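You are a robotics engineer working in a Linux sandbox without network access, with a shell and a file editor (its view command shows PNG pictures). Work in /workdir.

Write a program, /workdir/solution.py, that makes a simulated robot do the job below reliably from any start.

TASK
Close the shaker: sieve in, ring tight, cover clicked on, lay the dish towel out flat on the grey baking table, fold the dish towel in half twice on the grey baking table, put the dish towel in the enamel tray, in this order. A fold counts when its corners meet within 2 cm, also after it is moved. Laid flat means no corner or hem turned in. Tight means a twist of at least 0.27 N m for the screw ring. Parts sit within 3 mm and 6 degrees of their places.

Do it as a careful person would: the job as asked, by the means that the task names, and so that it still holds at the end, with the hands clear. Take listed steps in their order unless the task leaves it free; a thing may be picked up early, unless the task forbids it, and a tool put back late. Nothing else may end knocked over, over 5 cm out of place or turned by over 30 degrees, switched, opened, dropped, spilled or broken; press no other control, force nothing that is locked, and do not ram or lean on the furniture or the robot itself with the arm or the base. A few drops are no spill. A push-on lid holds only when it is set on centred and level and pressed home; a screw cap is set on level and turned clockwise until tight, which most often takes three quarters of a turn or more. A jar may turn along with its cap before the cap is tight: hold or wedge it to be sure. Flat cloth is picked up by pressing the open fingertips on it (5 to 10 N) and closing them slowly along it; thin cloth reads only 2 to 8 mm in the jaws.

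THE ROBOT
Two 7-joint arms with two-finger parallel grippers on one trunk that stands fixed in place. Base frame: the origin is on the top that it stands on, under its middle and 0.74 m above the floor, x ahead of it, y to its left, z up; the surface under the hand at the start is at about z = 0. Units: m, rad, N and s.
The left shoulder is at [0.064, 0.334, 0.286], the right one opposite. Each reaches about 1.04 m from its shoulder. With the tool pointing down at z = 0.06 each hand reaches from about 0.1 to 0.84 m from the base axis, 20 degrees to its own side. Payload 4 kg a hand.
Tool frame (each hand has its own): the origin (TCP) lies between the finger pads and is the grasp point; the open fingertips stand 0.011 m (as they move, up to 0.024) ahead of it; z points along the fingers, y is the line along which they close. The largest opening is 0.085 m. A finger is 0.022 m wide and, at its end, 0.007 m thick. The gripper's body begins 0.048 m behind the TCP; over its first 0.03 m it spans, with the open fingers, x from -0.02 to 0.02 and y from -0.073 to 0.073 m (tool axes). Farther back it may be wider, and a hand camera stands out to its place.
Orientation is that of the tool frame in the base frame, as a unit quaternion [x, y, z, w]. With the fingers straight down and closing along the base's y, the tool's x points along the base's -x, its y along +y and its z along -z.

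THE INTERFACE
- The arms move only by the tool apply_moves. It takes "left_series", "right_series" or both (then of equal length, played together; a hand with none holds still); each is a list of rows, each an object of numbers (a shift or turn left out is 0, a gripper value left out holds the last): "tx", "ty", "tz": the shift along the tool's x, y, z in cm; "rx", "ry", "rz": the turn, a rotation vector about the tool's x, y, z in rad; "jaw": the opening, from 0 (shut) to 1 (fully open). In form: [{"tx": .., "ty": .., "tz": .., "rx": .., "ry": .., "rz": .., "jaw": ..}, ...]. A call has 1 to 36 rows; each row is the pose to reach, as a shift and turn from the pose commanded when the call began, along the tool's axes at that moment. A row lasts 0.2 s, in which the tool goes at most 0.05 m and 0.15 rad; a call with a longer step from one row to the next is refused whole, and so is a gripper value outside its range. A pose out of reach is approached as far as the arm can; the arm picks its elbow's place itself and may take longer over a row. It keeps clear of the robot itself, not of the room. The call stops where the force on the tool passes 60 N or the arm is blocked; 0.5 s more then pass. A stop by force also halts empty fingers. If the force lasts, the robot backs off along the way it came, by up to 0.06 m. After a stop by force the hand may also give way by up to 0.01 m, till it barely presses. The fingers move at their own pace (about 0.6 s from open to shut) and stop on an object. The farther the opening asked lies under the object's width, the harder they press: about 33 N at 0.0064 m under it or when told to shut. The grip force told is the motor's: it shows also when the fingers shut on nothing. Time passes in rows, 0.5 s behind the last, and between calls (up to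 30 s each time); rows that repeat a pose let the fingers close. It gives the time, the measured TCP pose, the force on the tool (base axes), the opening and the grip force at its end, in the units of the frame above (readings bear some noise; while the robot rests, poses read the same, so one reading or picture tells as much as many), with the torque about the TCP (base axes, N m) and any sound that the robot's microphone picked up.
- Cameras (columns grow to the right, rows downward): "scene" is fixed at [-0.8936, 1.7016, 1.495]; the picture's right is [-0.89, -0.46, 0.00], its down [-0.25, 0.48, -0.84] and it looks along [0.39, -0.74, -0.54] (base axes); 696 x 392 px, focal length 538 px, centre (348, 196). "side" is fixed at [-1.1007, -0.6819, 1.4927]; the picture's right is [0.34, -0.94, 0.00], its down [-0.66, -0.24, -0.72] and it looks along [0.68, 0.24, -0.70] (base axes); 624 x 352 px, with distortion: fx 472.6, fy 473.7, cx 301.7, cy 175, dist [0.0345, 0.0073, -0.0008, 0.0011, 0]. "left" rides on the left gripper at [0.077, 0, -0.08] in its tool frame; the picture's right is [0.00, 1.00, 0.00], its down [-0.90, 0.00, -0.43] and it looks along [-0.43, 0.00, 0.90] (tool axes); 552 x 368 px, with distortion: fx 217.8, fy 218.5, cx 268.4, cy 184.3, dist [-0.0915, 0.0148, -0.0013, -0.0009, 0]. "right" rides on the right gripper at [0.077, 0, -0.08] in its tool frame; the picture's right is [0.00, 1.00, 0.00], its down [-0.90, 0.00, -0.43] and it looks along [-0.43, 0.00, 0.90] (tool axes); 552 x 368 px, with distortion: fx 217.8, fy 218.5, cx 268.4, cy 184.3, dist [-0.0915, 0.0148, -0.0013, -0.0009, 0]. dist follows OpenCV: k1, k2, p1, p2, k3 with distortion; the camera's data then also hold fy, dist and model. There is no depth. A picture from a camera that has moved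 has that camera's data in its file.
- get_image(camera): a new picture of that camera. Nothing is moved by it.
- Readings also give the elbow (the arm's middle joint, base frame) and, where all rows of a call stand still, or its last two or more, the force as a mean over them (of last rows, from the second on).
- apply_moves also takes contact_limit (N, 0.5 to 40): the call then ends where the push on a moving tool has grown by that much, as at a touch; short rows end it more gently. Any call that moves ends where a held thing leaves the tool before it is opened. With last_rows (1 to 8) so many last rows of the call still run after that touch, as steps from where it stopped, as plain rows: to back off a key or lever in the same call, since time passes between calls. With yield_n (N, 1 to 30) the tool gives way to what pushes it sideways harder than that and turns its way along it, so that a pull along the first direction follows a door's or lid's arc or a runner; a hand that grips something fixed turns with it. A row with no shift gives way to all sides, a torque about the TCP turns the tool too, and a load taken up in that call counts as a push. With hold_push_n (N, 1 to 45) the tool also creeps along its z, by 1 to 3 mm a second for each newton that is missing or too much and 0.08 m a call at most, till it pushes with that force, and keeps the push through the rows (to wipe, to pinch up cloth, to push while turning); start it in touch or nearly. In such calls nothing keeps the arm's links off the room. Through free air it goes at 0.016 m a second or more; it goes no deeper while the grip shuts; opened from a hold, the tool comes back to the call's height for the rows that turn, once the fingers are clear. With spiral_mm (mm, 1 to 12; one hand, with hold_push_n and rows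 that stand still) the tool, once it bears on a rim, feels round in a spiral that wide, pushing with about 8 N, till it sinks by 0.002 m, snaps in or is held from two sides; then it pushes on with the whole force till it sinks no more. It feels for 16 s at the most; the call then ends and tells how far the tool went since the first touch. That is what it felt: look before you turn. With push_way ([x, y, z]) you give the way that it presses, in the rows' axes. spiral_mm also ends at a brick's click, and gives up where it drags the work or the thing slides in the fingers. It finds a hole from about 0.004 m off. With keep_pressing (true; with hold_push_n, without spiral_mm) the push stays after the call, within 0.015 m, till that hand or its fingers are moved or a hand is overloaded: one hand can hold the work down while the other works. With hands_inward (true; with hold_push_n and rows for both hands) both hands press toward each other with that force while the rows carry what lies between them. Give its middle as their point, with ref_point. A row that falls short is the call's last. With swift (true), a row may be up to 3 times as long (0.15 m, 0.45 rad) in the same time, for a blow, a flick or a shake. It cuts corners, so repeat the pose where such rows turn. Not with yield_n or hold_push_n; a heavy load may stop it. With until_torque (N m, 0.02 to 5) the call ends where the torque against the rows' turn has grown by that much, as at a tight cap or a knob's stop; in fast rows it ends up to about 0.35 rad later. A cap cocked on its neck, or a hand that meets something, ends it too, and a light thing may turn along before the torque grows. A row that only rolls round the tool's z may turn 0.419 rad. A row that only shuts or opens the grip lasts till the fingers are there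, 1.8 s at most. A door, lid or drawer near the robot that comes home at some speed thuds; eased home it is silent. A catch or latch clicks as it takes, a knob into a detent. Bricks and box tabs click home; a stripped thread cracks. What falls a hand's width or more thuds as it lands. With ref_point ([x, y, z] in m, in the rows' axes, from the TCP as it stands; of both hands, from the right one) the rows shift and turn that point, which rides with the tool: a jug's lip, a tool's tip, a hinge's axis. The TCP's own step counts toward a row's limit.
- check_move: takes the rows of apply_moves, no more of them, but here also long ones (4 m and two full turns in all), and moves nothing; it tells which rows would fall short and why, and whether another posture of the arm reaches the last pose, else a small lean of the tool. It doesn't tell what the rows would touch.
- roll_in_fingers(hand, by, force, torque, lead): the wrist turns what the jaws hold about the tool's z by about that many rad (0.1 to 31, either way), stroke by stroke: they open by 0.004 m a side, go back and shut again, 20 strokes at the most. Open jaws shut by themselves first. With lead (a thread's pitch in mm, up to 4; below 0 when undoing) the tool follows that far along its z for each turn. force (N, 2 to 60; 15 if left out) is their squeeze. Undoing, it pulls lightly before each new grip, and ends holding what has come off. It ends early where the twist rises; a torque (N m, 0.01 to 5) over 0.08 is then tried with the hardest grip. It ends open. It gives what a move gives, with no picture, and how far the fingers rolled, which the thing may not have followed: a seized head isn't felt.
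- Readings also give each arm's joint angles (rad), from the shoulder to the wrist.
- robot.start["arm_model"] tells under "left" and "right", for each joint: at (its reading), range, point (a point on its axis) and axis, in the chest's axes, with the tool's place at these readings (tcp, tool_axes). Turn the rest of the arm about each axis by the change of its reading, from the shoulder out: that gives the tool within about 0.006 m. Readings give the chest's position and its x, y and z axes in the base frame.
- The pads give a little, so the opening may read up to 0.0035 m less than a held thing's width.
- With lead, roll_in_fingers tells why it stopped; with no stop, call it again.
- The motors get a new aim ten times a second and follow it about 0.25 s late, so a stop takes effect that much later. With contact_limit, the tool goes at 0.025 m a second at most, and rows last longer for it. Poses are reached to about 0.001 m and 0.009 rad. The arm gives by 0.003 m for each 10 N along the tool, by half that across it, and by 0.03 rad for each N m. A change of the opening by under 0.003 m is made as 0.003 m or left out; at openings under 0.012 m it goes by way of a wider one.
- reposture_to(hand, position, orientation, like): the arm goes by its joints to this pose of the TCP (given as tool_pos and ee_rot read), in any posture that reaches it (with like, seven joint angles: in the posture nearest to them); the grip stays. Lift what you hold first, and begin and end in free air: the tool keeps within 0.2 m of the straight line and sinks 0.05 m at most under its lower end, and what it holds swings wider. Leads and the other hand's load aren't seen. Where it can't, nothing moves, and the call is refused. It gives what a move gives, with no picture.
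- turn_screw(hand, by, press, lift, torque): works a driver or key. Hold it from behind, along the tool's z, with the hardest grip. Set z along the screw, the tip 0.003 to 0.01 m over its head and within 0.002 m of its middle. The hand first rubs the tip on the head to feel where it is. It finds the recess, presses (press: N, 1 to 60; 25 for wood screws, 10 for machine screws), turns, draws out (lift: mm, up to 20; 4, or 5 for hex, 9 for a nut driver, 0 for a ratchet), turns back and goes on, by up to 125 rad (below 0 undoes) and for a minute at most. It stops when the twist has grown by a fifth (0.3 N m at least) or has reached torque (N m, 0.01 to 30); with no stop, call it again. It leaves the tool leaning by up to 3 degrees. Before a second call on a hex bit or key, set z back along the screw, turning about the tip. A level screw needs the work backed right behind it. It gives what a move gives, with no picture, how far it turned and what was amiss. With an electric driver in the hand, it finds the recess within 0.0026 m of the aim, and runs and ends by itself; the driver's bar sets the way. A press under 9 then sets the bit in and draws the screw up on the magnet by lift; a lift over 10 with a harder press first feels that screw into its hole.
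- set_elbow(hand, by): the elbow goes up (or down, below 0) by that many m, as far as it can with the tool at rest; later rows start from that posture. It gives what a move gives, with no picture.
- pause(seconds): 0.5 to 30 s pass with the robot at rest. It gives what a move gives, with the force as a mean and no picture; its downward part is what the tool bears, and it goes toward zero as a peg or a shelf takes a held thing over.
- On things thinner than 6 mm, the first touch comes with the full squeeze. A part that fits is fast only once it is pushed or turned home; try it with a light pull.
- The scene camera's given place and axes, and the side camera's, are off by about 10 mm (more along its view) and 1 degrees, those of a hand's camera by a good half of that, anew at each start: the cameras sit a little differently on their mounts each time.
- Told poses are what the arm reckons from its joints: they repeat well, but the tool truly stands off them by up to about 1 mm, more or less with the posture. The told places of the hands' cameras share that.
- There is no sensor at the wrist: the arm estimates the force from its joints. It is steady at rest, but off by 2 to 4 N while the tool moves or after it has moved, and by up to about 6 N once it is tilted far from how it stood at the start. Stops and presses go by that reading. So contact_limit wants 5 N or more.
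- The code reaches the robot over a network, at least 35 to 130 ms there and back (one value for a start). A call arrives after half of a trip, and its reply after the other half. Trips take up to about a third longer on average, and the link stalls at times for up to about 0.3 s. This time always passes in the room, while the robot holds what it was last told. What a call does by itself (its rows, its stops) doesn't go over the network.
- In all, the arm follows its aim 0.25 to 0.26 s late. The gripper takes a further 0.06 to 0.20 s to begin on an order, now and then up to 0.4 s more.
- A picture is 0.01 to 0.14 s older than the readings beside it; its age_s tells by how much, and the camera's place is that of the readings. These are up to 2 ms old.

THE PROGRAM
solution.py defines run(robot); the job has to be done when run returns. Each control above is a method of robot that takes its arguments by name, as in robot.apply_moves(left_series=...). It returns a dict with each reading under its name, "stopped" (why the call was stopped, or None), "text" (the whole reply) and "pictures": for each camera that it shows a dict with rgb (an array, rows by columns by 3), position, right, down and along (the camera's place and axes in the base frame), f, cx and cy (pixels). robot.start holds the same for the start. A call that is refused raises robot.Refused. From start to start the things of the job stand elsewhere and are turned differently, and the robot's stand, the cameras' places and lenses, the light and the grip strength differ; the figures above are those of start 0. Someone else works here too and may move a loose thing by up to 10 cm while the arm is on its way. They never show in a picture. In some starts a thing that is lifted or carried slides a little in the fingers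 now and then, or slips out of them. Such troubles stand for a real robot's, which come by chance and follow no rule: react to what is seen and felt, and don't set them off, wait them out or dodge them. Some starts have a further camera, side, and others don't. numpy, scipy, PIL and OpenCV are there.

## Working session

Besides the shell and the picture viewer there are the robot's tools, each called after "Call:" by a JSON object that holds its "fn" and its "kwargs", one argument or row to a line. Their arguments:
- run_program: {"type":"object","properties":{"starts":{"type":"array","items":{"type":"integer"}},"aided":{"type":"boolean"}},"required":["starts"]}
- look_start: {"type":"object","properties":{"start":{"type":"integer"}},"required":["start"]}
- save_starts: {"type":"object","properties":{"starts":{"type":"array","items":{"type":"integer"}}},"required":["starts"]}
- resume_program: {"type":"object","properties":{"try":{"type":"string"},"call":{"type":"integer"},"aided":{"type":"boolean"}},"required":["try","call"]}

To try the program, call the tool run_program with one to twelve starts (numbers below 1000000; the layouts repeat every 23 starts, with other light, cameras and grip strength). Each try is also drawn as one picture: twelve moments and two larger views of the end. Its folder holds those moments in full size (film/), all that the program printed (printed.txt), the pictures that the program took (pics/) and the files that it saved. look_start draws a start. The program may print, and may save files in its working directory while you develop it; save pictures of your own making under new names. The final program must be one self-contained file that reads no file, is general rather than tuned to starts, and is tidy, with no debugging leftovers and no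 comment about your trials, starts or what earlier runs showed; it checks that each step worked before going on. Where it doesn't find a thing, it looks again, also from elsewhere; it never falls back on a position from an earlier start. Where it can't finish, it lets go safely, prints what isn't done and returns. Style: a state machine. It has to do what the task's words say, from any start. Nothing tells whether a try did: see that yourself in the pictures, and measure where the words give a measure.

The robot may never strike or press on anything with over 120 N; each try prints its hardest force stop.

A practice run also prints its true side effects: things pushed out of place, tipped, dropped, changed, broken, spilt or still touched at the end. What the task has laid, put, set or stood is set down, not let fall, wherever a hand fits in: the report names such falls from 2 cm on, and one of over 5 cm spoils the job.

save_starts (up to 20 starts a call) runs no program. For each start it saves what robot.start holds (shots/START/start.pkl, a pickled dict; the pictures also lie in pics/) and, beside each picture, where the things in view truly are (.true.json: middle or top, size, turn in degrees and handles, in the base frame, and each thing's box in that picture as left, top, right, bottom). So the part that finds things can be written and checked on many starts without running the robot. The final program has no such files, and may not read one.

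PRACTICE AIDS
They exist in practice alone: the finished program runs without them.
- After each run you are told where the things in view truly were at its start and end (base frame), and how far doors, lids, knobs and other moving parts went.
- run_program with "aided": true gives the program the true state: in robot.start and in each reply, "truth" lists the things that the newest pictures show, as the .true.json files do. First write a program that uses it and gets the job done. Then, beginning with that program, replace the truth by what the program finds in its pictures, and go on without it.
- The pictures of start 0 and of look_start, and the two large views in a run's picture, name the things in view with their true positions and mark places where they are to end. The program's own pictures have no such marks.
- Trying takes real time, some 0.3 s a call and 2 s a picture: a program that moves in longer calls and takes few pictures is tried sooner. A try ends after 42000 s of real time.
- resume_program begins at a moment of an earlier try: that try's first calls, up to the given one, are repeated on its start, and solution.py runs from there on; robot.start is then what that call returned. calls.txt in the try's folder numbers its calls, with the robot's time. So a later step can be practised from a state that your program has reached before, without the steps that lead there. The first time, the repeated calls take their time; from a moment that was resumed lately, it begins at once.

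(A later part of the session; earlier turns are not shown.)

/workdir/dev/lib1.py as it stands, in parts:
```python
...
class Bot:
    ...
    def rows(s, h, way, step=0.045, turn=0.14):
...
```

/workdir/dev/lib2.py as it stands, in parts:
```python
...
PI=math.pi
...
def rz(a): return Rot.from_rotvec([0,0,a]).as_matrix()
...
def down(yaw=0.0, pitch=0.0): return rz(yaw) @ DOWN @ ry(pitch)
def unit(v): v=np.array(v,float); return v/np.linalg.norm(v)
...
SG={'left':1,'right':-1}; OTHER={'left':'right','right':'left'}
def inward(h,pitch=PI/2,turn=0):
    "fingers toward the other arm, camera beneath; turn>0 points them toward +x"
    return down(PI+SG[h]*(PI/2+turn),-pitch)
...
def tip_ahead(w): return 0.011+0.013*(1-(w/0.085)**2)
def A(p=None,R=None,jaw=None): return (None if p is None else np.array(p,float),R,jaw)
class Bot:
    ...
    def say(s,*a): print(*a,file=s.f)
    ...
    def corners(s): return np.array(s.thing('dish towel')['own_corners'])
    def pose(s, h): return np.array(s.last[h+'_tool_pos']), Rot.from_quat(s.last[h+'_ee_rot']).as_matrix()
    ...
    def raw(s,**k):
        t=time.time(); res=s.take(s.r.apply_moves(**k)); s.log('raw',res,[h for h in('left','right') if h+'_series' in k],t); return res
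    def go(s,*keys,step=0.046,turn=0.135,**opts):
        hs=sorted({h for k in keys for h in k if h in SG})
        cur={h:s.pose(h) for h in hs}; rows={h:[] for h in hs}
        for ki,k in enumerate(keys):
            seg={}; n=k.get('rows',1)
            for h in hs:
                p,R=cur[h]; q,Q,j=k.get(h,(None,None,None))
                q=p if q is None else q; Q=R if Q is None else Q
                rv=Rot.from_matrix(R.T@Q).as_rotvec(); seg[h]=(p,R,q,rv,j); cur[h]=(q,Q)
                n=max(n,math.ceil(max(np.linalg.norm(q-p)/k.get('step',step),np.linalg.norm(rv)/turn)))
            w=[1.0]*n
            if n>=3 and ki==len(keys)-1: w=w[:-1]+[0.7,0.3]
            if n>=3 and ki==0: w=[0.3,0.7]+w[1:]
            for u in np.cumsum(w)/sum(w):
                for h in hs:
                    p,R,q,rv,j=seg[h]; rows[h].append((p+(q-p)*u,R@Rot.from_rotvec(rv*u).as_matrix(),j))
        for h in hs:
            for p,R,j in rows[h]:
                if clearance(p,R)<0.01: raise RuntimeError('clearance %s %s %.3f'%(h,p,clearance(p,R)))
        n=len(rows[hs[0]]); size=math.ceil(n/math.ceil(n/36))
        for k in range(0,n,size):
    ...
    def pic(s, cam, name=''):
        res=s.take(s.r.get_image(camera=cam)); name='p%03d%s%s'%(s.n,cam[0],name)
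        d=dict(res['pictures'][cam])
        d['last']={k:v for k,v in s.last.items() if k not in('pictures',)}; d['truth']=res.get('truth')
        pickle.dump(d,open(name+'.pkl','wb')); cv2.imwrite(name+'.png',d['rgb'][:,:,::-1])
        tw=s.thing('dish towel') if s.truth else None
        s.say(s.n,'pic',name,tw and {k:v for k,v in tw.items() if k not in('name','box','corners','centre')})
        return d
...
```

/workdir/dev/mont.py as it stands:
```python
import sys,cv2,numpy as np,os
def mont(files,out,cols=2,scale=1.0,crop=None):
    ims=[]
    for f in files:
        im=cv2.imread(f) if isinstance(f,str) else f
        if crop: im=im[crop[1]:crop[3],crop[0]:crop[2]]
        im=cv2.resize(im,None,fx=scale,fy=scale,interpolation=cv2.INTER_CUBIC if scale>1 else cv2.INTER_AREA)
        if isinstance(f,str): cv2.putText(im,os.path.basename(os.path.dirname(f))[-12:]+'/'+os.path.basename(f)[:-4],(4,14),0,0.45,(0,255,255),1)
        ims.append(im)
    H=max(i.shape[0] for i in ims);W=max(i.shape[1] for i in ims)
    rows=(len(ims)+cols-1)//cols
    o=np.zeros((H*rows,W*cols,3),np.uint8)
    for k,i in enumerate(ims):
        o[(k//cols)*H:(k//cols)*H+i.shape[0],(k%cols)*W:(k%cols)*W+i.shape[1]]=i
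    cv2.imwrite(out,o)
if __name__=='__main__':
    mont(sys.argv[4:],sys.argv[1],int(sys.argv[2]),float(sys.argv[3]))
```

```bash
cd /workdir; cat runs/017_start0/log.txt; rm v/m.png; python3 dev/mont.py v/m.png 4 0.85 runs/017_start0/p0??[lr]*.png
```

```text
1 pic p001s {'top_z': 0.023, 'own_corners': [[0.548, 0.101, 0.001], [0.514, 0.107, 0.001], [0.533, 0.098, 0.001], [0.541, 0.07, 0.001]], 'lies_open': 0.26}
2 go t=150.7(13) r [0.361, -0.45, 0.25] F[-0.7, 0.2, 0.9] w0.0851 g0
3 pic p003rtray {'top_z': 0.023, 'own_corners': [[0.548, 0.101, 0.001], [0.514, 0.107, 0.001], [0.533, 0.098, 0.001], [0.541, 0.07, 0.001]], 'lies_open': 0.26}
4 go t=153.1(4) r [0.304, -0.608, 0.034] F[0.6, -0.2, 2.0] w0.0336 g0
5 pic p005rrim {'top_z': 0.023, 'own_corners': [[0.548, 0.101, 0.001], [0.514, 0.107, 0.001], [0.533, 0.098, 0.001], [0.541, 0.07, 0.001]], 'lies_open': 0.26}
6 go t=154.3(5) r [0.304, -0.608, 0.034] F[1.6, -0.6, 1.9] w0.0029 g29
7 pic p007rgrip {'top_z': 0.023, 'own_corners': [[0.548, 0.101, 0.001], [0.514, 0.107, 0.001], [0.533, 0.098, 0.001], [0.541, 0.07, 0.001]], 'lies_open': 0.26}
8 go t=158.1(13) r [0.6, -0.24, 0.036] F[-1.6, 0.0, -1.4] w0.0032 g29
9 pic p009rmoved {'top_z': 0.023, 'own_corners': [[0.548, 0.101, 0.001], [0.514, 0.107, 0.001], [0.533, 0.098, 0.001], [0.541, 0.07, 0.001]], 'lies_open': 0.26}
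10 go t=159.9(4) r [0.6, -0.24, 0.116] F[-1.0, -0.6, 0.2] w0.0339 g0
11 go t=163.3(9) l [0.305, 0.084, 0.026] F[-1.2, 1.0, 0.2] w0.0600 g0 r [0.304, -0.063, 0.027] F[-2.6, 1.1, -0.2] w0.0600 g0
12 pic p012ldown {'top_z': 0.023, 'own_corners': [[0.548, 0.101, 0.001], [0.513, 0.107, 0.001], [0.533, 0.098, 0.001], [0.541, 0.07, 0.001]], 'lies_open': 0.26}
13 pic p013rdown {'top_z': 0.023, 'own_corners': [[0.548, 0.101, 0.001], [0.514, 0.107, 0.001], [0.533, 0.098, 0.001], [0.541, 0.07, 0.001]], 'lies_open': 0.26}
14 raw t=171.7(81) l [0.306, 0.082, 0.03] F[0.9, -0.8, 9.3] w0.0064 g17 r [0.304, -0.062, 0.028] F[-2.4, 0.8, 9.1] w0.0072 g15
15 pic p015lshut {'top_z': 0.031, 'own_corners': [[0.523, 0.101, 0.001], [0.49, 0.111, 0.002], [0.511, 0.103, 0.001], [0.521, 0.074, 0.001]], 'lies_open': 0.25}
16 pic p016rshut {'top_z': 0.031, 'own_corners': [[0.523, 0.101, 0.001], [0.49, 0.111, 0.002], [0.511, 0.103, 0.001], [0.521, 0.074, 0.001]], 'lies_open': 0.25}
17 go t=174.9(30) l [0.451, 0.082, 0.296] F[0.0, 0.7, -0.7] w0.0029 g33 r [0.452, -0.061, 0.296] F[-1.9, 0.2, -0.9] w0.0040 g33
18 pic p018lapex {'top_z': 0.295, 'own_corners': [[0.453, 0.111, 0.055], [0.452, 0.098, 0.053], [0.453, 0.077, 0.022], [0.452, 0.09, 0.051]], 'lies_open': 0.06}
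19 pic p019rapex {'top_z': 0.295, 'own_corners': [[0.447, 0.111, 0.056], [0.443, 0.099, 0.052], [0.443, 0.076, 0.022], [0.443, 0.089, 0.051]], 'lies_open': 0.05}
20 pic p020sapex {'top_z': 0.295, 'own_corners': [[0.447, 0.113, 0.056], [0.438, 0.098, 0.052], [0.438, 0.076, 0.022], [0.438, 0.088, 0.051]], 'lies_open': 0.06}
21 go t=177.8(25) l [0.589, -0.17, 0.298] F[0.1, 0.3, -0.6] w0.0029 g33 r [0.59, -0.311, 0.3] F[-0.5, 0.7, -1.5] w0.0040 g33
22 go t=181.1(32) l [0.346, -0.166, 0.041] F[0.7, 0.0, -0.3] w0.0029 g33 r [0.345, -0.312, 0.04] F[-0.9, 1.1, -0.1] w0.0040 g33
23 pic p023lend {'top_z': 0.04, 'own_corners': [[0.555, -0.123, 0.005], [0.543, -0.148, 0.005], [0.572, -0.165, 0.008], [0.57, -0.151, 0.005]], 'lies_open': 0.26}
24 pic p024rend {'top_z': 0.04, 'own_corners': [[0.554, -0.123, 0.005], [0.543, -0.148, 0.005], [0.572, -0.165, 0.008], [0.57, -0.151, 0.005]], 'lies_open': 0.26}
25 go t=182.4(10) l [0.346, -0.166, 0.041] F[1.1, 0.3, -0.7] w0.0296 g0 r [0.345, -0.312, 0.04] F[-1.3, 0.8, -0.4] w0.0301 g0
26 pic p026lopen {'top_z': 0.037, 'own_corners': [[0.556, -0.123, 0.005], [0.545, -0.148, 0.005], [0.573, -0.165, 0.007], [0.571, -0.151, 0.005]], 'lies_open': 0.27}
27 pic p027ropen {'top_z': 0.037, 'own_corners': [[0.556, -0.123, 0.005], [0.545, -0.148, 0.005], [0.573, -0.165, 0.007], [0.571, -0.151, 0.005]], 'lies_open': 0.27}
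28 go t=185.2(9) l [0.45, 0.099, 0.2] F[-0.2, -0.1, -0.2] w0.0851 g0 r [0.45, -0.32, 0.201] F[-0.6, -0.3, 1.0] w0.0851 g0
29 pic p029ltop {'top_z': 0.027, 'own_corners': [[0.556, -0.123, 0.005], [0.545, -0.148, 0.005], [0.573, -0.165, 0.007], [0.571, -0.151, 0.005]], 'lies_open': 0.27}
30 pic p030rtop {'top_z': 0.027, 'own_corners': [[0.556, -0.123, 0.005], [0.545, -0.148, 0.005], [0.573, -0.165, 0.007], [0.571, -0.151, 0.005]], 'lies_open': 0.27}
```

View /workdir/v/m.png

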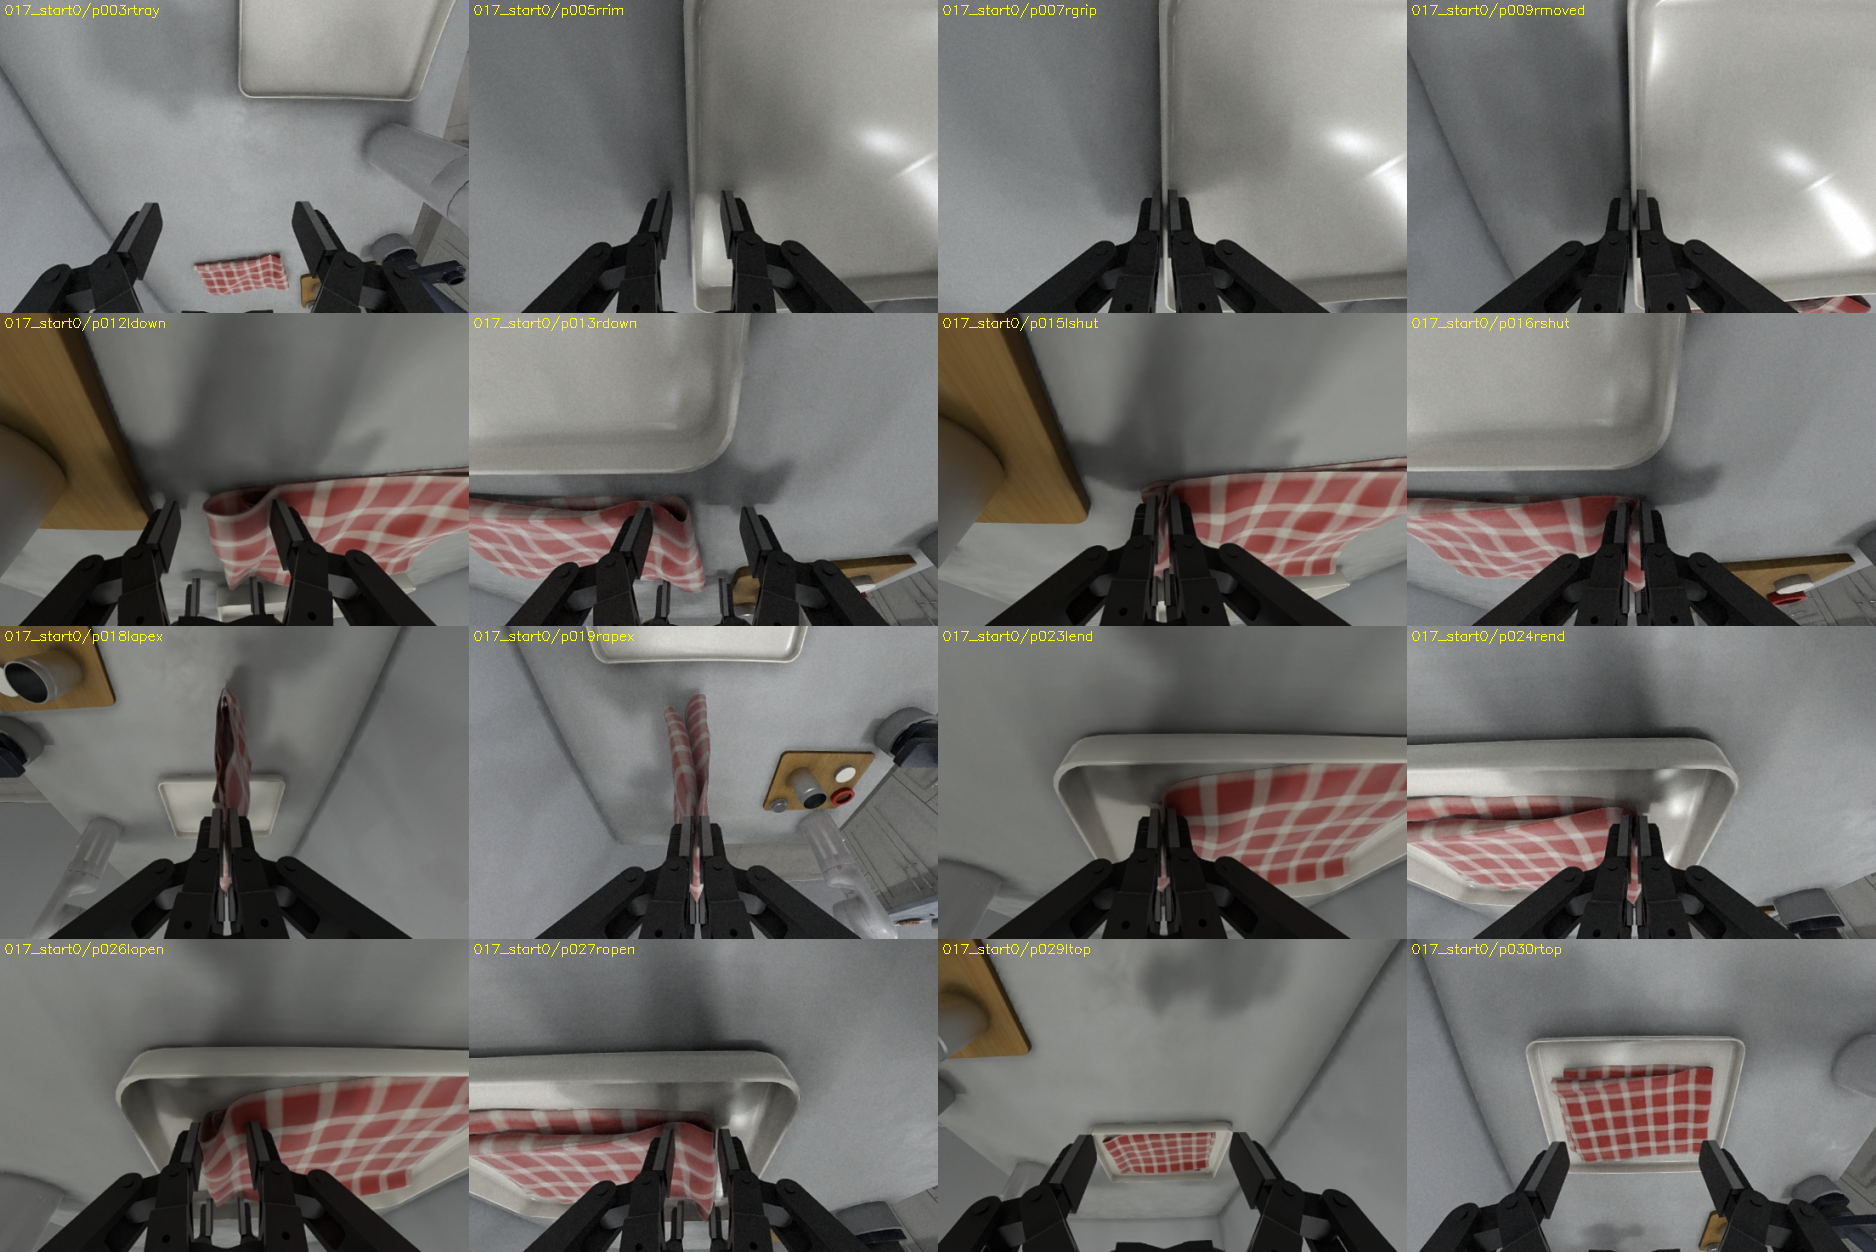

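```bash
cd /workdir; cat >> dev/lib2.py <<'E'
    def snap(b,n,hs=('left','right')):
        for h in hs: b.pic(h,n)
    def gaps(b,tag):
        c=b.corners(); b.say('GAPS',tag,{f'{i}{j}':np.round((c[i]-c[j])[:2]*1000).astype(int).tolist() for i,j in((0,1),(3,2),(0,3),(1,2),(0,2),(1,3))})
    def grip2(b,G,R,w,push=9,z=0.003,via=None):
        "G: where the lowest corner of each pad is to touch"
        Z=np.array([0,0,1.]); P={}
        for h in G:
            x=R[h][:,0]; low=-np.sign(x[2])*x*0.011*min(1,abs(x[2])/0.1)
            P[h]=G[h]+Z*z-R[h][:,2]*tip_ahead(w)-low
        b.go(*([via] if via else []),{h:A(P[h]+Z*0.05,R[h],w/0.085) for h in G},{h:A(P[h]) for h in G})
        js=list(np.arange(w/0.085-0.12,0.1,-0.12))+[0]
        b.raw(**{h+'_series':[{}]*3+[{'jaw':float(j)} for j in js] for h in G},hold_push_n=push)
        S={h:b.pose(h) for h in G}; mid=sum(p for p,_ in S.values())/2
        return lambda x,y,z,a=0,k=1:{h:A(np.array([x,y,z])+rz(a)@(S[h][0]-mid)*k,rz(a)@S[h][1],0) for h in G},mid
E
cat dev/lib2.py > solution.py; cat >> solution.py <<'E'
def run(robot):
    b=Bot(robot); b.pic('scene'); c=b.corners(); c[:,2]=0; Z=np.array([0,0,1.])
    c[3]=c[0]+c[2]-c[1]; o=unit([-1,-1,0])
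    b.go({'right':A(c[3]-o*0.06+Z*0.07,down(PI-0.3,-0.2),0)},{'right':A(c[3]-o*0.05+Z*0.029)},{'right':A(c[3]+o*0.015+Z*0.029),'step':0.02},{'right':A(c[3]+Z*0.12)}); b.pic('right','smooth')
    c=b.corners(); c[:,2]=0; c[3]=c[0]+c[2]-c[1]
    far,near=(c[0]+c[1])/2,(c[2]+c[3])/2; u=unit(far-near); a=math.atan2(u[1],u[0]); v=np.cross(Z,u)
    R={'left':down(a+PI,0.15),'right':down(a+PI,0.3)}
    at,m=b.grip2({'left':far-u*0.02,'right':near+u*0.008},R,0.06,8,via={'left':A([0.55,0.1,0.15],R['left']),'right':A([0.33,-0.1,0.12],R['right'])}); b.snap('shut1')
    t=PI/2-a
    b.go(at(m[0],m[1],0.29),at(0.62,0,0.29,t)); b.snap('apex1')
    b.go(at(0.63,0,0.275,t),at(0.60,0,0.235,t),at(0.47,0,0.12,t),at(0.38,0,0.055,t),at(0.33,0,0.036,t)); b.snap('end1')
    b.go({h:A(jaw=0.35) for h in SG},{h:A() for h in SG})
    b.go({h:A(b.pose(h)[0]+[-0.015,0,0.05]) for h in SG},{'left':A([0.43,0.12,0.2],down(PI*1.25,0),1),'right':A([0.40,-0.14,0.2],down(PI*1.25,0.3),1)}); b.snap('top1'); b.gaps('fold1')
    c=b.corners(); c[:,2]=0
    l,r=(c[1]+c[0])/2,(c[2]+c[3])/2; v=unit(l-r); u=np.cross(v,Z); a=math.atan2(u[1],u[0]); hem=(l+r)/2
    inner=min((c[0]+c[3])@u,(c[1]+c[2])@u)/2-hem@u
    R={'left':down(a+PI,-0.15),'right':down(a+PI,0.3)}
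    at,m=b.grip2({'left':hem+u*(inner-0.012),'right':hem-u*0.232},R,0.07,9,z=0.006); b.snap('shut2')
    t=PI/2-a
    b.go(at(m[0],m[1],0.21),at(0.27,-0.08,0.21,t)); b.snap('apex2')
    b.go(at(0.19,-0.08,0.2,t));b.go(at(0.22,-0.08,0.155,t),at(0.32,-0.08,0.08,t),at(0.37,-0.08,0.05,t),at(0.41,-0.08,0.038,t)); b.snap('end2')
    b.go({h:A(jaw=0.35) for h in SG},{h:A() for h in SG})
    b.go({h:A(b.pose(h)[0]+[0.012,0,0.05]) for h in SG},{'left':A([0.36,0.12,0.2],inward('left',0),1),'right':A([0.36,-0.14,0.2],down(1.5*PI,0.2),1)}); b.snap('top2'); b.gaps('fold2')
E
```

```text
(no output)
```

Call:
{"fn": "resume_program", "kwargs": {
  "try": "runs/009_start0",
  "call": 69,
  "aided": true
}}

```text
start 0: the program ran to its end; ended at 149 s after 32 calls; force stops 0; side effects: none; picture: runs/018_start0/film.png
truly, at the start (base frame, m): sieve top middle [0.218, 0.227, 0.022], turned -108.0 degrees; screw ring middle [0.04, 0.197, 0.02], turned 28.0 degrees; dust cover middle [0.08, 0.115, 0.019], turned -90.0 degrees; dish towel middle [0.241, -0.214, 0.027], its own corners [[0.339, -0.291, 0.001], [0.203, -0.223, 0.001], [0.115, -0.237, 0.003], [0.339, -0.244, 0.043]], 16% lying open; grey baking table top [0.33, -0.23, 0.0], turned 90.0 degrees; towel tray top [0.156, -0.574, 0.004], turned -103.0 degrees; enamel tray middle [0.156, -0.574, 0.014], turned -103.0 degrees
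truly, at the end (base frame, m): sieve top middle [0.218, 0.227, 0.022], turned -108.0 degrees; screw ring middle [0.04, 0.197, 0.02], turned 28.0 degrees; dust cover middle [0.08, 0.115, 0.019], turned -90.0 degrees; dish towel middle [0.325, -0.003, 0.015], its own corners [[0.262, 0.061, 0.001], [0.26, 0.058, 0.001], [0.266, 0.035, 0.001], [0.312, 0.034, 0.001]], 19% lying open; grey baking table top [0.33, -0.23, 0.0], turned 90.0 degrees; towel tray top [0.156, -0.574, 0.004], turned -103.0 degrees; shaker can middle [0.195, 0.125, 0.055], turned -90.0 degrees; small drying board middle [0.135, 0.16, 0.006], turned -90.0 degrees
```

```bash
cd /workdir; cat runs/018_start0/log.txt; rm v/m.png; python3 dev/mont.py v/m.png 5 0.7 runs/018_start0/p0??[lr]*.png
```

```text
1 pic p001s {'top_z': 0.013, 'own_corners': [[0.627, -0.261, 0.001], [0.637, 0.233, 0.001], [0.301, 0.244, 0.001], [0.291, -0.233, 0.013]], 'lies_open': 1.0}
2 go t=104.6(22) r [0.29, -0.25, 0.12] F[-0.5, -0.3, -0.9] w0.0000 g24
3 pic p003rsmooth {'top_z': 0.009, 'own_corners': [[0.619, -0.267, 0.001], [0.638, 0.225, 0.001], [0.301, 0.244, 0.001], [0.275, -0.247, 0.008]], 'lies_open': 1.0}
4 go t=109.3(12) l [0.618, -0.019, 0.022] F[-1.6, 1.1, 0.0] w0.0600 g1 r [0.306, -0.003, 0.023] F[-0.8, 0.3, 1.5] w0.0600 g0
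5 raw t=115.0(40) l [0.619, -0.02, 0.027] F[-1.1, 1.6, 7.2] w0.0019 g33 r [0.307, -0.002, 0.027] F[0.5, -0.5, 8.3] w0.0024 g33
6 pic p006lshut1 {'top_z': 0.016, 'own_corners': [[0.63, -0.237, 0.001], [0.635, 0.193, 0.001], [0.291, 0.208, 0.001], [0.285, -0.226, 0.008]], 'lies_open': 0.88}
7 pic p007rshut1 {'top_z': 0.016, 'own_corners': [[0.63, -0.237, 0.001], [0.635, 0.193, 0.001], [0.291, 0.208, 0.001], [0.285, -0.226, 0.008]], 'lies_open': 0.88}
8 go t=120.1(44) l [0.622, 0.157, 0.286] F[-0.4, -0.2, 1.0] w0.0016 g33 r [0.621, -0.155, 0.285] F[-0.7, 1.0, -0.3] w0.0024 g32
9 pic p009lapex1 {'top_z': 0.27, 'own_corners': [[0.602, 0.163, 0.027], [0.6, 0.149, 0.033], [0.624, -0.192, 0.046], [0.646, -0.168, 0.048]], 'lies_open': 0.12}
10 pic p010rapex1 {'top_z': 0.27, 'own_corners': [[0.599, 0.163, 0.027], [0.598, 0.149, 0.033], [0.621, -0.191, 0.046], [0.647, -0.168, 0.048]], 'lies_open': 0.12}
11 go t=123.2(30) l [0.33, 0.156, 0.035] F[1.2, 1.2, 1.9] w0.0016 g33 r [0.33, -0.158, 0.036] F[-1.4, 0.8, -0.2] w0.0024 g33
12 pic p012lend1 {'top_z': 0.026, 'own_corners': [[0.54, 0.178, 0.001], [0.509, 0.146, 0.001], [0.54, -0.181, 0.001], [0.545, -0.16, 0.008]], 'lies_open': 0.5}
13 pic p013rend1 {'top_z': 0.026, 'own_corners': [[0.54, 0.178, 0.001], [0.509, 0.146, 0.001], [0.54, -0.181, 0.001], [0.545, -0.16, 0.008]], 'lies_open': 0.5}
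14 go t=124.7(10) l [0.331, 0.156, 0.035] F[0.5, 0.9, 0.8] w0.0296 g0 r [0.33, -0.158, 0.036] F[-1.6, 0.7, -0.3] w0.0304 g0
15 go t=127.0(7) l [0.428, 0.121, 0.201] F[-0.3, 0.6, 0.8] w0.0851 g0 r [0.4, -0.14, 0.2] F[0.0, 1.1, 0.3] w0.0848 g0
16 pic p016ltop1 {'top_z': 0.025, 'own_corners': [[0.539, 0.178, 0.001], [0.508, 0.146, 0.001], [0.54, -0.181, 0.001], [0.545, -0.16, 0.008]], 'lies_open': 0.5}
17 pic p017rtop1 {'top_z': 0.025, 'own_corners': [[0.539, 0.178, 0.001], [0.508, 0.146, 0.001], [0.54, -0.181, 0.001], [0.545, -0.16, 0.008]], 'lies_open': 0.5}
GAPS fold1 {'01': [31, 32], '32': [5, 21], '03': [-6, 338], '12': [-32, 327], '02': [-1, 359], '13': [-37, 306]}
18 go t=129.8(9) l [0.503, -0.007, 0.022] F[0.3, -0.6, 1.2] w0.0704 g0 r [0.308, -0.017, 0.023] F[-1.6, 0.0, 0.7] w0.0701 g0
19 raw t=133.3(25) l [0.505, -0.007, 0.028] F[0.5, -1.0, 1.6] w0.0184 g0 r [0.309, -0.017, 0.026] F[-1.4, 1.1, 1.8] w0.0192 g0
    | stopped in row 8 (right hand): the held thing left the tool; the commanded pose is now the measured one
20 pic p020lshut2 {'top_z': 0.026, 'own_corners': [[0.561, 0.148, 0.001], [0.523, 0.124, 0.001], [0.551, -0.158, 0.001], [0.555, -0.136, 0.008]], 'lies_open': 0.47}
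21 pic p021rshut2 {'top_z': 0.026, 'own_corners': [[0.561, 0.148, 0.001], [0.523, 0.124, 0.001], [0.551, -0.158, 0.001], [0.555, -0.136, 0.008]], 'lies_open': 0.47}
22 go t=137.8(40) l [0.271, 0.018, 0.211] F[0.5, -0.6, -0.5] w0.0080 g29 r [0.269, -0.178, 0.209] F[-1.3, -0.1, 0.2] w0.0000 g24
23 pic p023lapex2 {'top_z': 0.209, 'own_corners': [[0.307, 0.07, 0.041], [0.31, 0.049, 0.042], [0.299, 0.052, 0.029], [0.31, 0.052, 0.059]], 'lies_open': 0.11}
24 pic p024rapex2 {'top_z': 0.209, 'own_corners': [[0.308, 0.069, 0.041], [0.311, 0.049, 0.042], [0.298, 0.052, 0.03], [0.31, 0.051, 0.06]], 'lies_open': 0.11}
25 go t=139.7(17) l [0.191, 0.017, 0.202] F[0.1, -0.1, 0.6] w0.0080 g30 r [0.19, -0.178, 0.2] F[-2.2, 0.5, 0.2] w0.0000 g24
26 go t=144.7(42) l [0.41, 0.019, 0.039] F[0.0, 0.0, 0.9] w0.0080 g30 r [0.409, -0.179, 0.037] F[-0.6, 0.3, -0.5] w0.0000 g24
27 pic p027lend2 {'top_z': 0.043, 'own_corners': [[0.262, 0.06, 0.001], [0.261, 0.058, 0.001], [0.267, 0.035, 0.001], [0.313, 0.034, 0.001]], 'lies_open': 0.18}
28 pic p028rend2 {'top_z': 0.043, 'own_corners': [[0.262, 0.06, 0.001], [0.261, 0.058, 0.001], [0.267, 0.035, 0.001], [0.313, 0.034, 0.001]], 'lies_open': 0.18}
29 go t=146.0(11) l [0.41, 0.019, 0.039] F[-0.1, 0.1, 0.7] w0.0301 g0 r [0.409, -0.179, 0.036] F[-0.2, 0.3, -0.7] w0.0301 g0
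30 go t=148.7(12) l [0.361, 0.121, 0.2] F[-0.1, -0.2, 1.0] w0.0851 g0 r [0.359, -0.14, 0.2] F[-1.8, 0.1, -0.3] w0.0851 g0
31 pic p031ltop2 {'top_z': 0.044, 'own_corners': [[0.262, 0.061, 0.001], [0.26, 0.058, 0.001], [0.266, 0.035, 0.001], [0.312, 0.034, 0.001]], 'lies_open': 0.19}
32 pic p032rtop2 {'top_z': 0.044, 'own_corners': [[0.262, 0.061, 0.001], [0.26, 0.058, 0.001], [0.266, 0.035, 0.001], [0.312, 0.034, 0.001]], 'lies_open': 0.19}
GAPS fold2 {'01': [2, 3], '32': [46, -1], '03': [-50, 27], '12': [-6, 23], '02': [-4, 26], '13': [-52, 24]}
```

View /workdir/v/m.png

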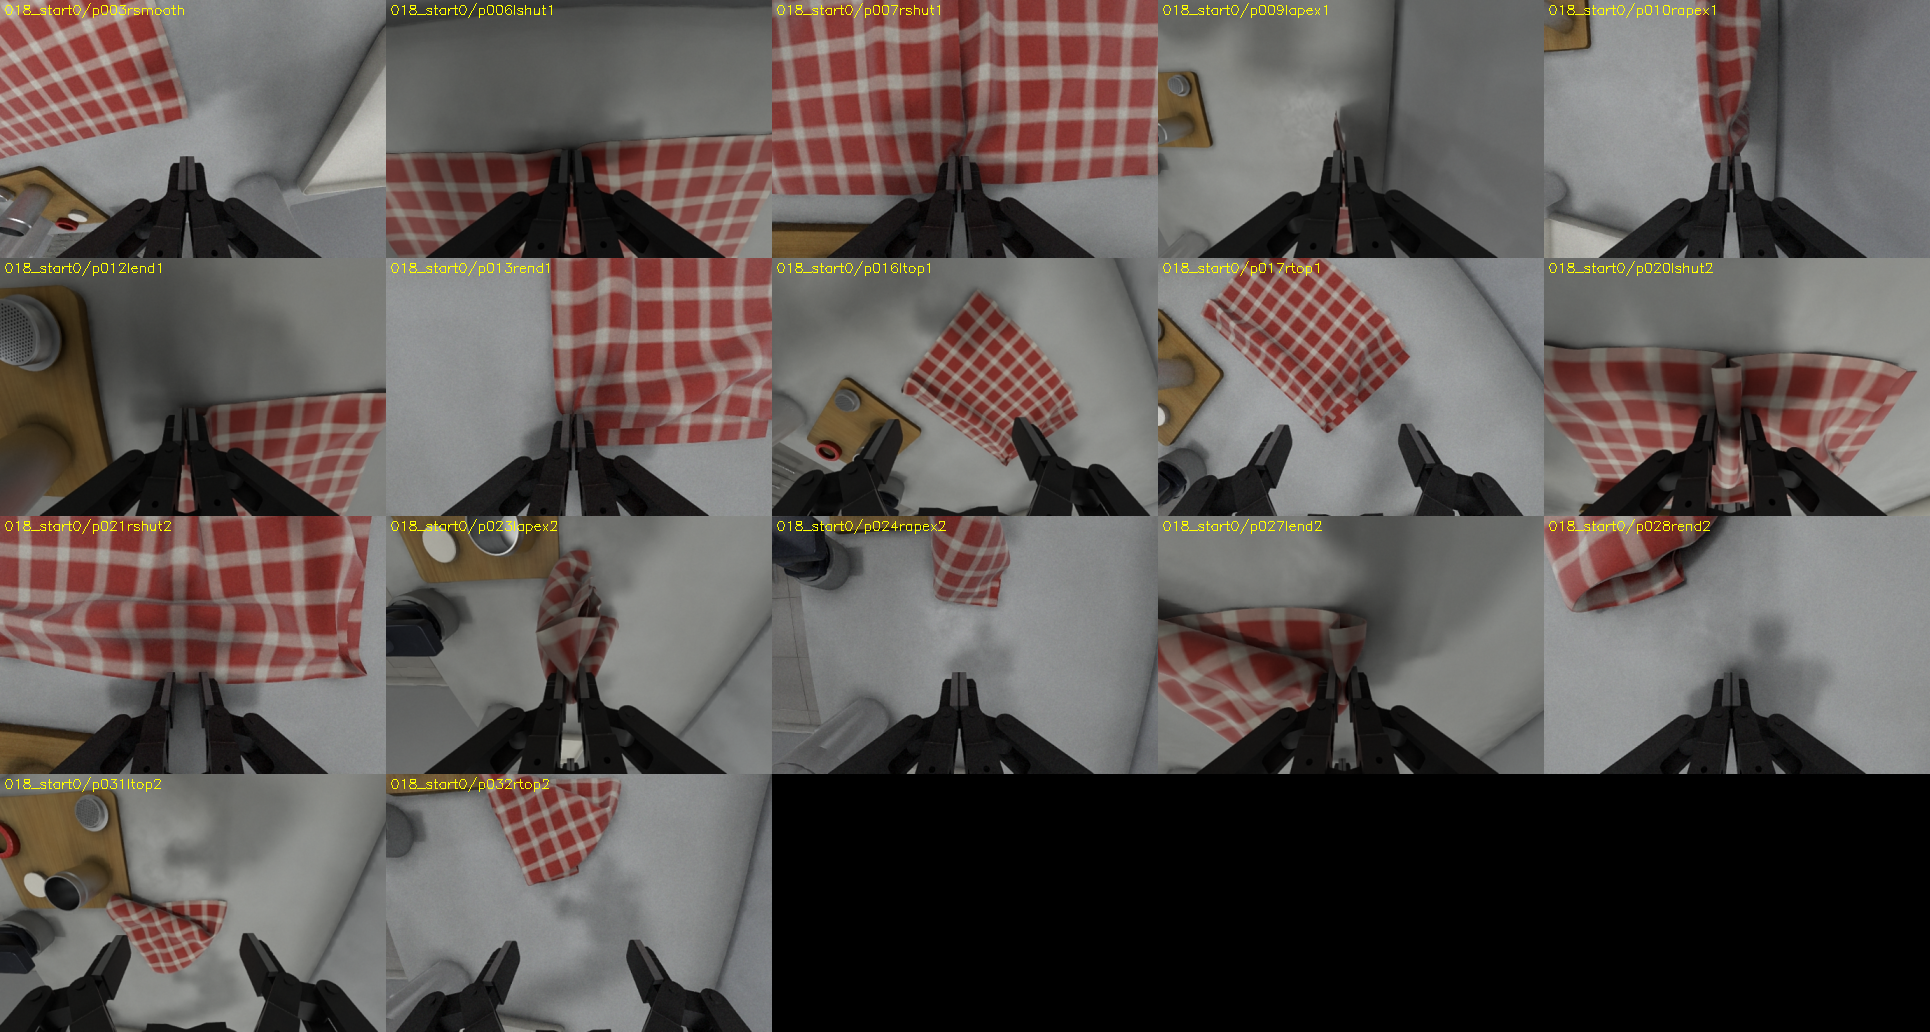

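```bash
cd /workdir; python3 - <<'E'
s=open('dev/lib2.py').read()
s=s.replace("def go(s,*keys,step=0.046,turn=0.135,**opts):","def go(s,*keys,step=0.046,turn=0.135,soft=0,**opts):")
s=s.replace("if n>=3 and ki==len(keys)-1: w","if not soft and n>=3 and ki==len(keys)-1: w").replace("if n>=3 and ki==0: w","if not soft and n>=3 and ki==0: w")
s=s.replace("""        for h in hs:
            for p,R,j in rows[h]:
                if clearance""","""        for h in hs if soft else []:
            p0,R0=s.pose(h); L=[(p0,R0,rows[h][0][2])]*(soft-1)+rows[h]+[rows[h][-1]]*(soft-1)
            rows[h]=[(np.mean([x[0] for x in L[i:i+soft]],0),Rot.from_matrix([x[1] for x in L[i:i+soft]]).mean().as_matrix(),L[i][2]) for i in range(len(L)-soft+1)]
        for h in hs:
            for p,R,j in rows[h]:
                if clearance""")
open('dev/lib2.py','w').write(s)
E
cat dev/lib2.py > solution.py; cat >> solution.py <<'E'
def run(robot):
    b=Bot(robot); b.pic('scene'); c=b.corners(); c[:,2]=0; Z=np.array([0,0,1.])
    c[3]=c[0]+c[2]-c[1]
    l,r=(c[1]+c[2])/2,(c[0]+c[3])/2; u=unit(l-r); a=math.atan2(u[1],u[0]); v=np.cross(u,Z)
    R={'left':down(a+PI,-0.2),'right':down(a,-0.2)}
    at,m=b.grip2({'left':l-u*0.010-v*0.002,'right':r+u*0.010-v*0.002},R,0.045,7); b.snap('shut1')
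    t=PI/2-a; k=0.995
    b.go(at(m[0],m[1],0.205,0,k),at(0.30,0,0.205,t,k),soft=4); b.snap('apex1')
    b.go(*[at(x,0,z,t,k) for x,z in((0.375,0.165),(0.44,0.12),(0.52,0.06),(0.555,0.036))],soft=3); b.snap('end1')
    b.go({h:A(jaw=0.35) for h in SG},{h:A() for h in SG})
    b.go({h:A(b.pose(h)[0]+[0.015,0,0.05]) for h in SG},{h:A([0.5,SG[h]*0.2,0.15],inward(h,0),1) for h in SG}); b.snap('top1'); b.gaps('fold1')
    c=b.corners(); c[:,2]=0
    l,r=c[1],c[0]; v=unit(l-r); u=np.cross(v,Z); a=math.atan2(u[1],u[0]); hem=(l+r)/2-v*0.004
    inner=max((c[0]+c[1])@u/2,c[2]@u)-hem@u
    R={'left':down(a+PI,-0.15),'right':down(a+PI,0.4)}
    at,m=b.grip2({'left':hem+u*0.148,'right':hem+u*(inner+0.012)},R,0.065,9,z=0.006,via={'left':A([0.54,0.12,0.13],R['left']),'right':A([0.41,-0.12,0.13],R['right'])}); b.snap('shut2')
    t=PI/2-a; k=1
    b.go(at(m[0],m[1],0.275),at(0.645,0,0.275,t),soft=4); b.snap('apex2')
    b.go(*[at(x,0,z,t) for x,z in((0.57,0.23),(0.50,0.18),(0.41,0.095),(0.36,0.055),(0.335,0.038))],soft=3); b.snap('end2')
    b.go({h:A(jaw=0.35) for h in SG},{h:A() for h in SG})
    b.go({h:A(b.pose(h)[0]+[-0.012,0,0.05]) for h in SG},{'left':A([0.42,0.2,0.18],inward('left',0.3),1),'right':A([0.42,-0.06,0.18],down(1.5*PI,0.3),1)}); b.snap('top2'); b.gaps('fold2')
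E
```

```text
(no output)
```

Call:
{"fn": "resume_program", "kwargs": {
  "try": "runs/009_start0",
  "call": 69,
  "aided": true
}}

```text
start 0: the program ran to its end; ended at 139 s after 29 calls; force stops 0; side effects: none; picture: runs/019_start0/film.png
truly, at the start (base frame, m): sieve top middle [0.218, 0.227, 0.022], turned -108.0 degrees; screw ring middle [0.04, 0.197, 0.02], turned 28.0 degrees; dust cover middle [0.08, 0.115, 0.019], turned -90.0 degrees; dish towel middle [0.241, -0.214, 0.027], its own corners [[0.339, -0.291, 0.001], [0.203, -0.223, 0.001], [0.115, -0.237, 0.003], [0.339, -0.244, 0.043]], 16% lying open; grey baking table top [0.33, -0.23, 0.0], turned 90.0 degrees; towel tray top [0.156, -0.574, 0.004], turned -103.0 degrees; enamel tray middle [0.156, -0.574, 0.014], turned -103.0 degrees
truly, at the end (base frame, m): sieve top middle [0.218, 0.227, 0.022], turned -108.0 degrees; screw ring middle [0.04, 0.197, 0.02], turned 28.0 degrees; dust cover middle [0.08, 0.115, 0.019], turned -90.0 degrees; dish towel middle [0.431, -0.009, 0.004], its own corners [[0.566, -0.072, 0.003], [0.56, -0.075, 0.001], [0.535, -0.099, 0.001], [0.519, -0.101, 0.011]], 27% lying open; grey baking table top [0.33, -0.23, 0.0], turned 90.0 degrees; towel tray top [0.156, -0.574, 0.004], turned -103.0 degrees; shaker can middle [0.195, 0.125, 0.055], turned -90.0 degrees; small drying board middle [0.135, 0.16, 0.006], turned -90.0 degrees
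```

```bash
cd /workdir; cat runs/019_start0/log.txt | grep -v 'pic p...l'; rm v/m.png; python3 dev/mont.py v/m.png 4 0.8 runs/019_start0/p0??[lr]*.png
```

```text
1 pic p001s {'top_z': 0.013, 'own_corners': [[0.627, -0.261, 0.001], [0.637, 0.233, 0.001], [0.301, 0.244, 0.001], [0.291, -0.233, 0.013]], 'lies_open': 1.0}
2 go t=102.0(5) l [0.466, 0.223, 0.026] F[1.0, 0.4, 0.8] w0.0451 g0 r [0.457, -0.239, 0.025] F[0.1, -0.8, 1.1] w0.0451 g1
3 raw t=109.6(40) l [0.468, 0.222, 0.027] F[-0.1, 0.1, 6.1] w0.0024 g33 r [0.459, -0.238, 0.027] F[-2.0, 0.6, 6.4] w0.0035 g4
5 pic p005rshut1 {'top_z': 0.019, 'own_corners': [[0.611, -0.262, 0.001], [0.619, 0.234, 0.001], [0.338, 0.254, 0.001], [0.313, -0.234, 0.012]], 'lies_open': 0.88}
6 go t=112.5(16) l [0.299, 0.23, 0.203] F[0.3, 0.6, 0.4] w0.0024 g32 r [0.299, -0.228, 0.203] F[-1.0, 1.1, -0.6] w0.0024 g33
8 pic p008rapex1 {'top_z': 0.193, 'own_corners': [[0.304, -0.246, 0.023], [0.309, 0.246, 0.026], [0.273, 0.256, 0.044], [0.279, -0.23, 0.03]], 'lies_open': 0.14}
9 go t=115.5(17) l [0.556, 0.23, 0.036] F[-1.2, -1.0, 3.1] w0.0024 g33 r [0.555, -0.228, 0.035] F[-1.8, 1.7, 1.9] w0.0024 g33
11 pic p011rend1 {'top_z': 0.027, 'own_corners': [[0.408, -0.248, 0.001], [0.412, 0.249, 0.002], [0.419, 0.259, 0.003], [0.405, -0.228, 0.013]], 'lies_open': 0.49}
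12 go t=116.9(6) l [0.556, 0.23, 0.036] F[-0.4, -0.4, 1.2] w0.0296 g0 r [0.555, -0.228, 0.035] F[-1.6, 1.5, 1.1] w0.0291 g0
13 go t=118.7(5) l [0.5, 0.2, 0.151] F[-0.1, -0.3, -0.9] w0.0848 g0 r [0.5, -0.2, 0.15] F[-0.7, 1.3, 1.3] w0.0851 g0
15 pic p015rtop1 {'top_z': 0.018, 'own_corners': [[0.408, -0.248, 0.001], [0.411, 0.248, 0.002], [0.418, 0.258, 0.003], [0.405, -0.228, 0.013]], 'lies_open': 0.51}
GAPS fold1 {'01': [-3, -496], '32': [-13, -486], '03': [3, -20], '12': [-7, -10], '02': [-10, -506], '13': [6, 476]}
16 go t=123.0(6) l [0.549, -0.005, 0.023] F[0.5, 0.4, 0.7] w0.0648 g0 r [0.433, -0.003, 0.026] F[-1.2, 1.0, 1.2] w0.0653 g0
17 raw t=127.2(28) l [0.549, -0.006, 0.027] F[-0.8, 0.4, 9.5] w0.0035 g33 r [0.435, -0.002, 0.028] F[1.3, 0.2, 11.4] w0.0120 g29
19 pic p019rshut2 {'top_z': 0.026, 'own_corners': [[0.409, -0.221, 0.001], [0.416, 0.226, 0.002], [0.421, 0.234, 0.004], [0.407, -0.2, 0.013]], 'lies_open': 0.45}
20 go t=132.3(44) l [0.646, 0.056, 0.269] F[0.1, -0.3, -0.5] w0.0032 g33 r [0.642, -0.057, 0.271] F[-1.6, 0.5, 0.0] w0.0032 g13
22 pic p022rapex2 {'top_z': 0.272, 'own_corners': [[0.647, -0.06, 0.002], [0.638, -0.065, 0.005], [0.631, -0.081, 0.016], [0.66, -0.091, 0.054]], 'lies_open': 0.05}
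23 go t=135.4(28) l [0.335, 0.057, 0.039] F[1.3, -1.5, 2.3] w0.0035 g33 r [0.333, -0.057, 0.04] F[-1.0, 2.1, 1.0] w0.0032 g13
25 pic p025rend2 {'top_z': 0.041, 'own_corners': [[0.566, -0.073, 0.003], [0.56, -0.075, 0.001], [0.535, -0.099, 0.001], [0.519, -0.101, 0.011]], 'lies_open': 0.24}
26 go t=136.7(7) l [0.336, 0.057, 0.038] F[0.0, 0.7, 1.3] w0.0296 g0 r [0.333, -0.058, 0.04] F[-2.0, 0.8, -0.6] w0.0304 g0
27 go t=138.8(6) l [0.42, 0.201, 0.18] F[0.0, 0.1, -0.9] w0.0848 g0 r [0.42, -0.06, 0.18] F[-1.7, 0.5, 0.0] w0.0851 g0
29 pic p029rtop2 {'top_z': 0.029, 'own_corners': [[0.566, -0.072, 0.003], [0.56, -0.075, 0.001], [0.535, -0.099, 0.001], [0.519, -0.101, 0.011]], 'lies_open': 0.27}
GAPS fold2 {'01': [6, 3], '32': [-16, -2], '03': [47, 29], '12': [25, 24], '02': [31, 27], '13': [41, 26]}
```

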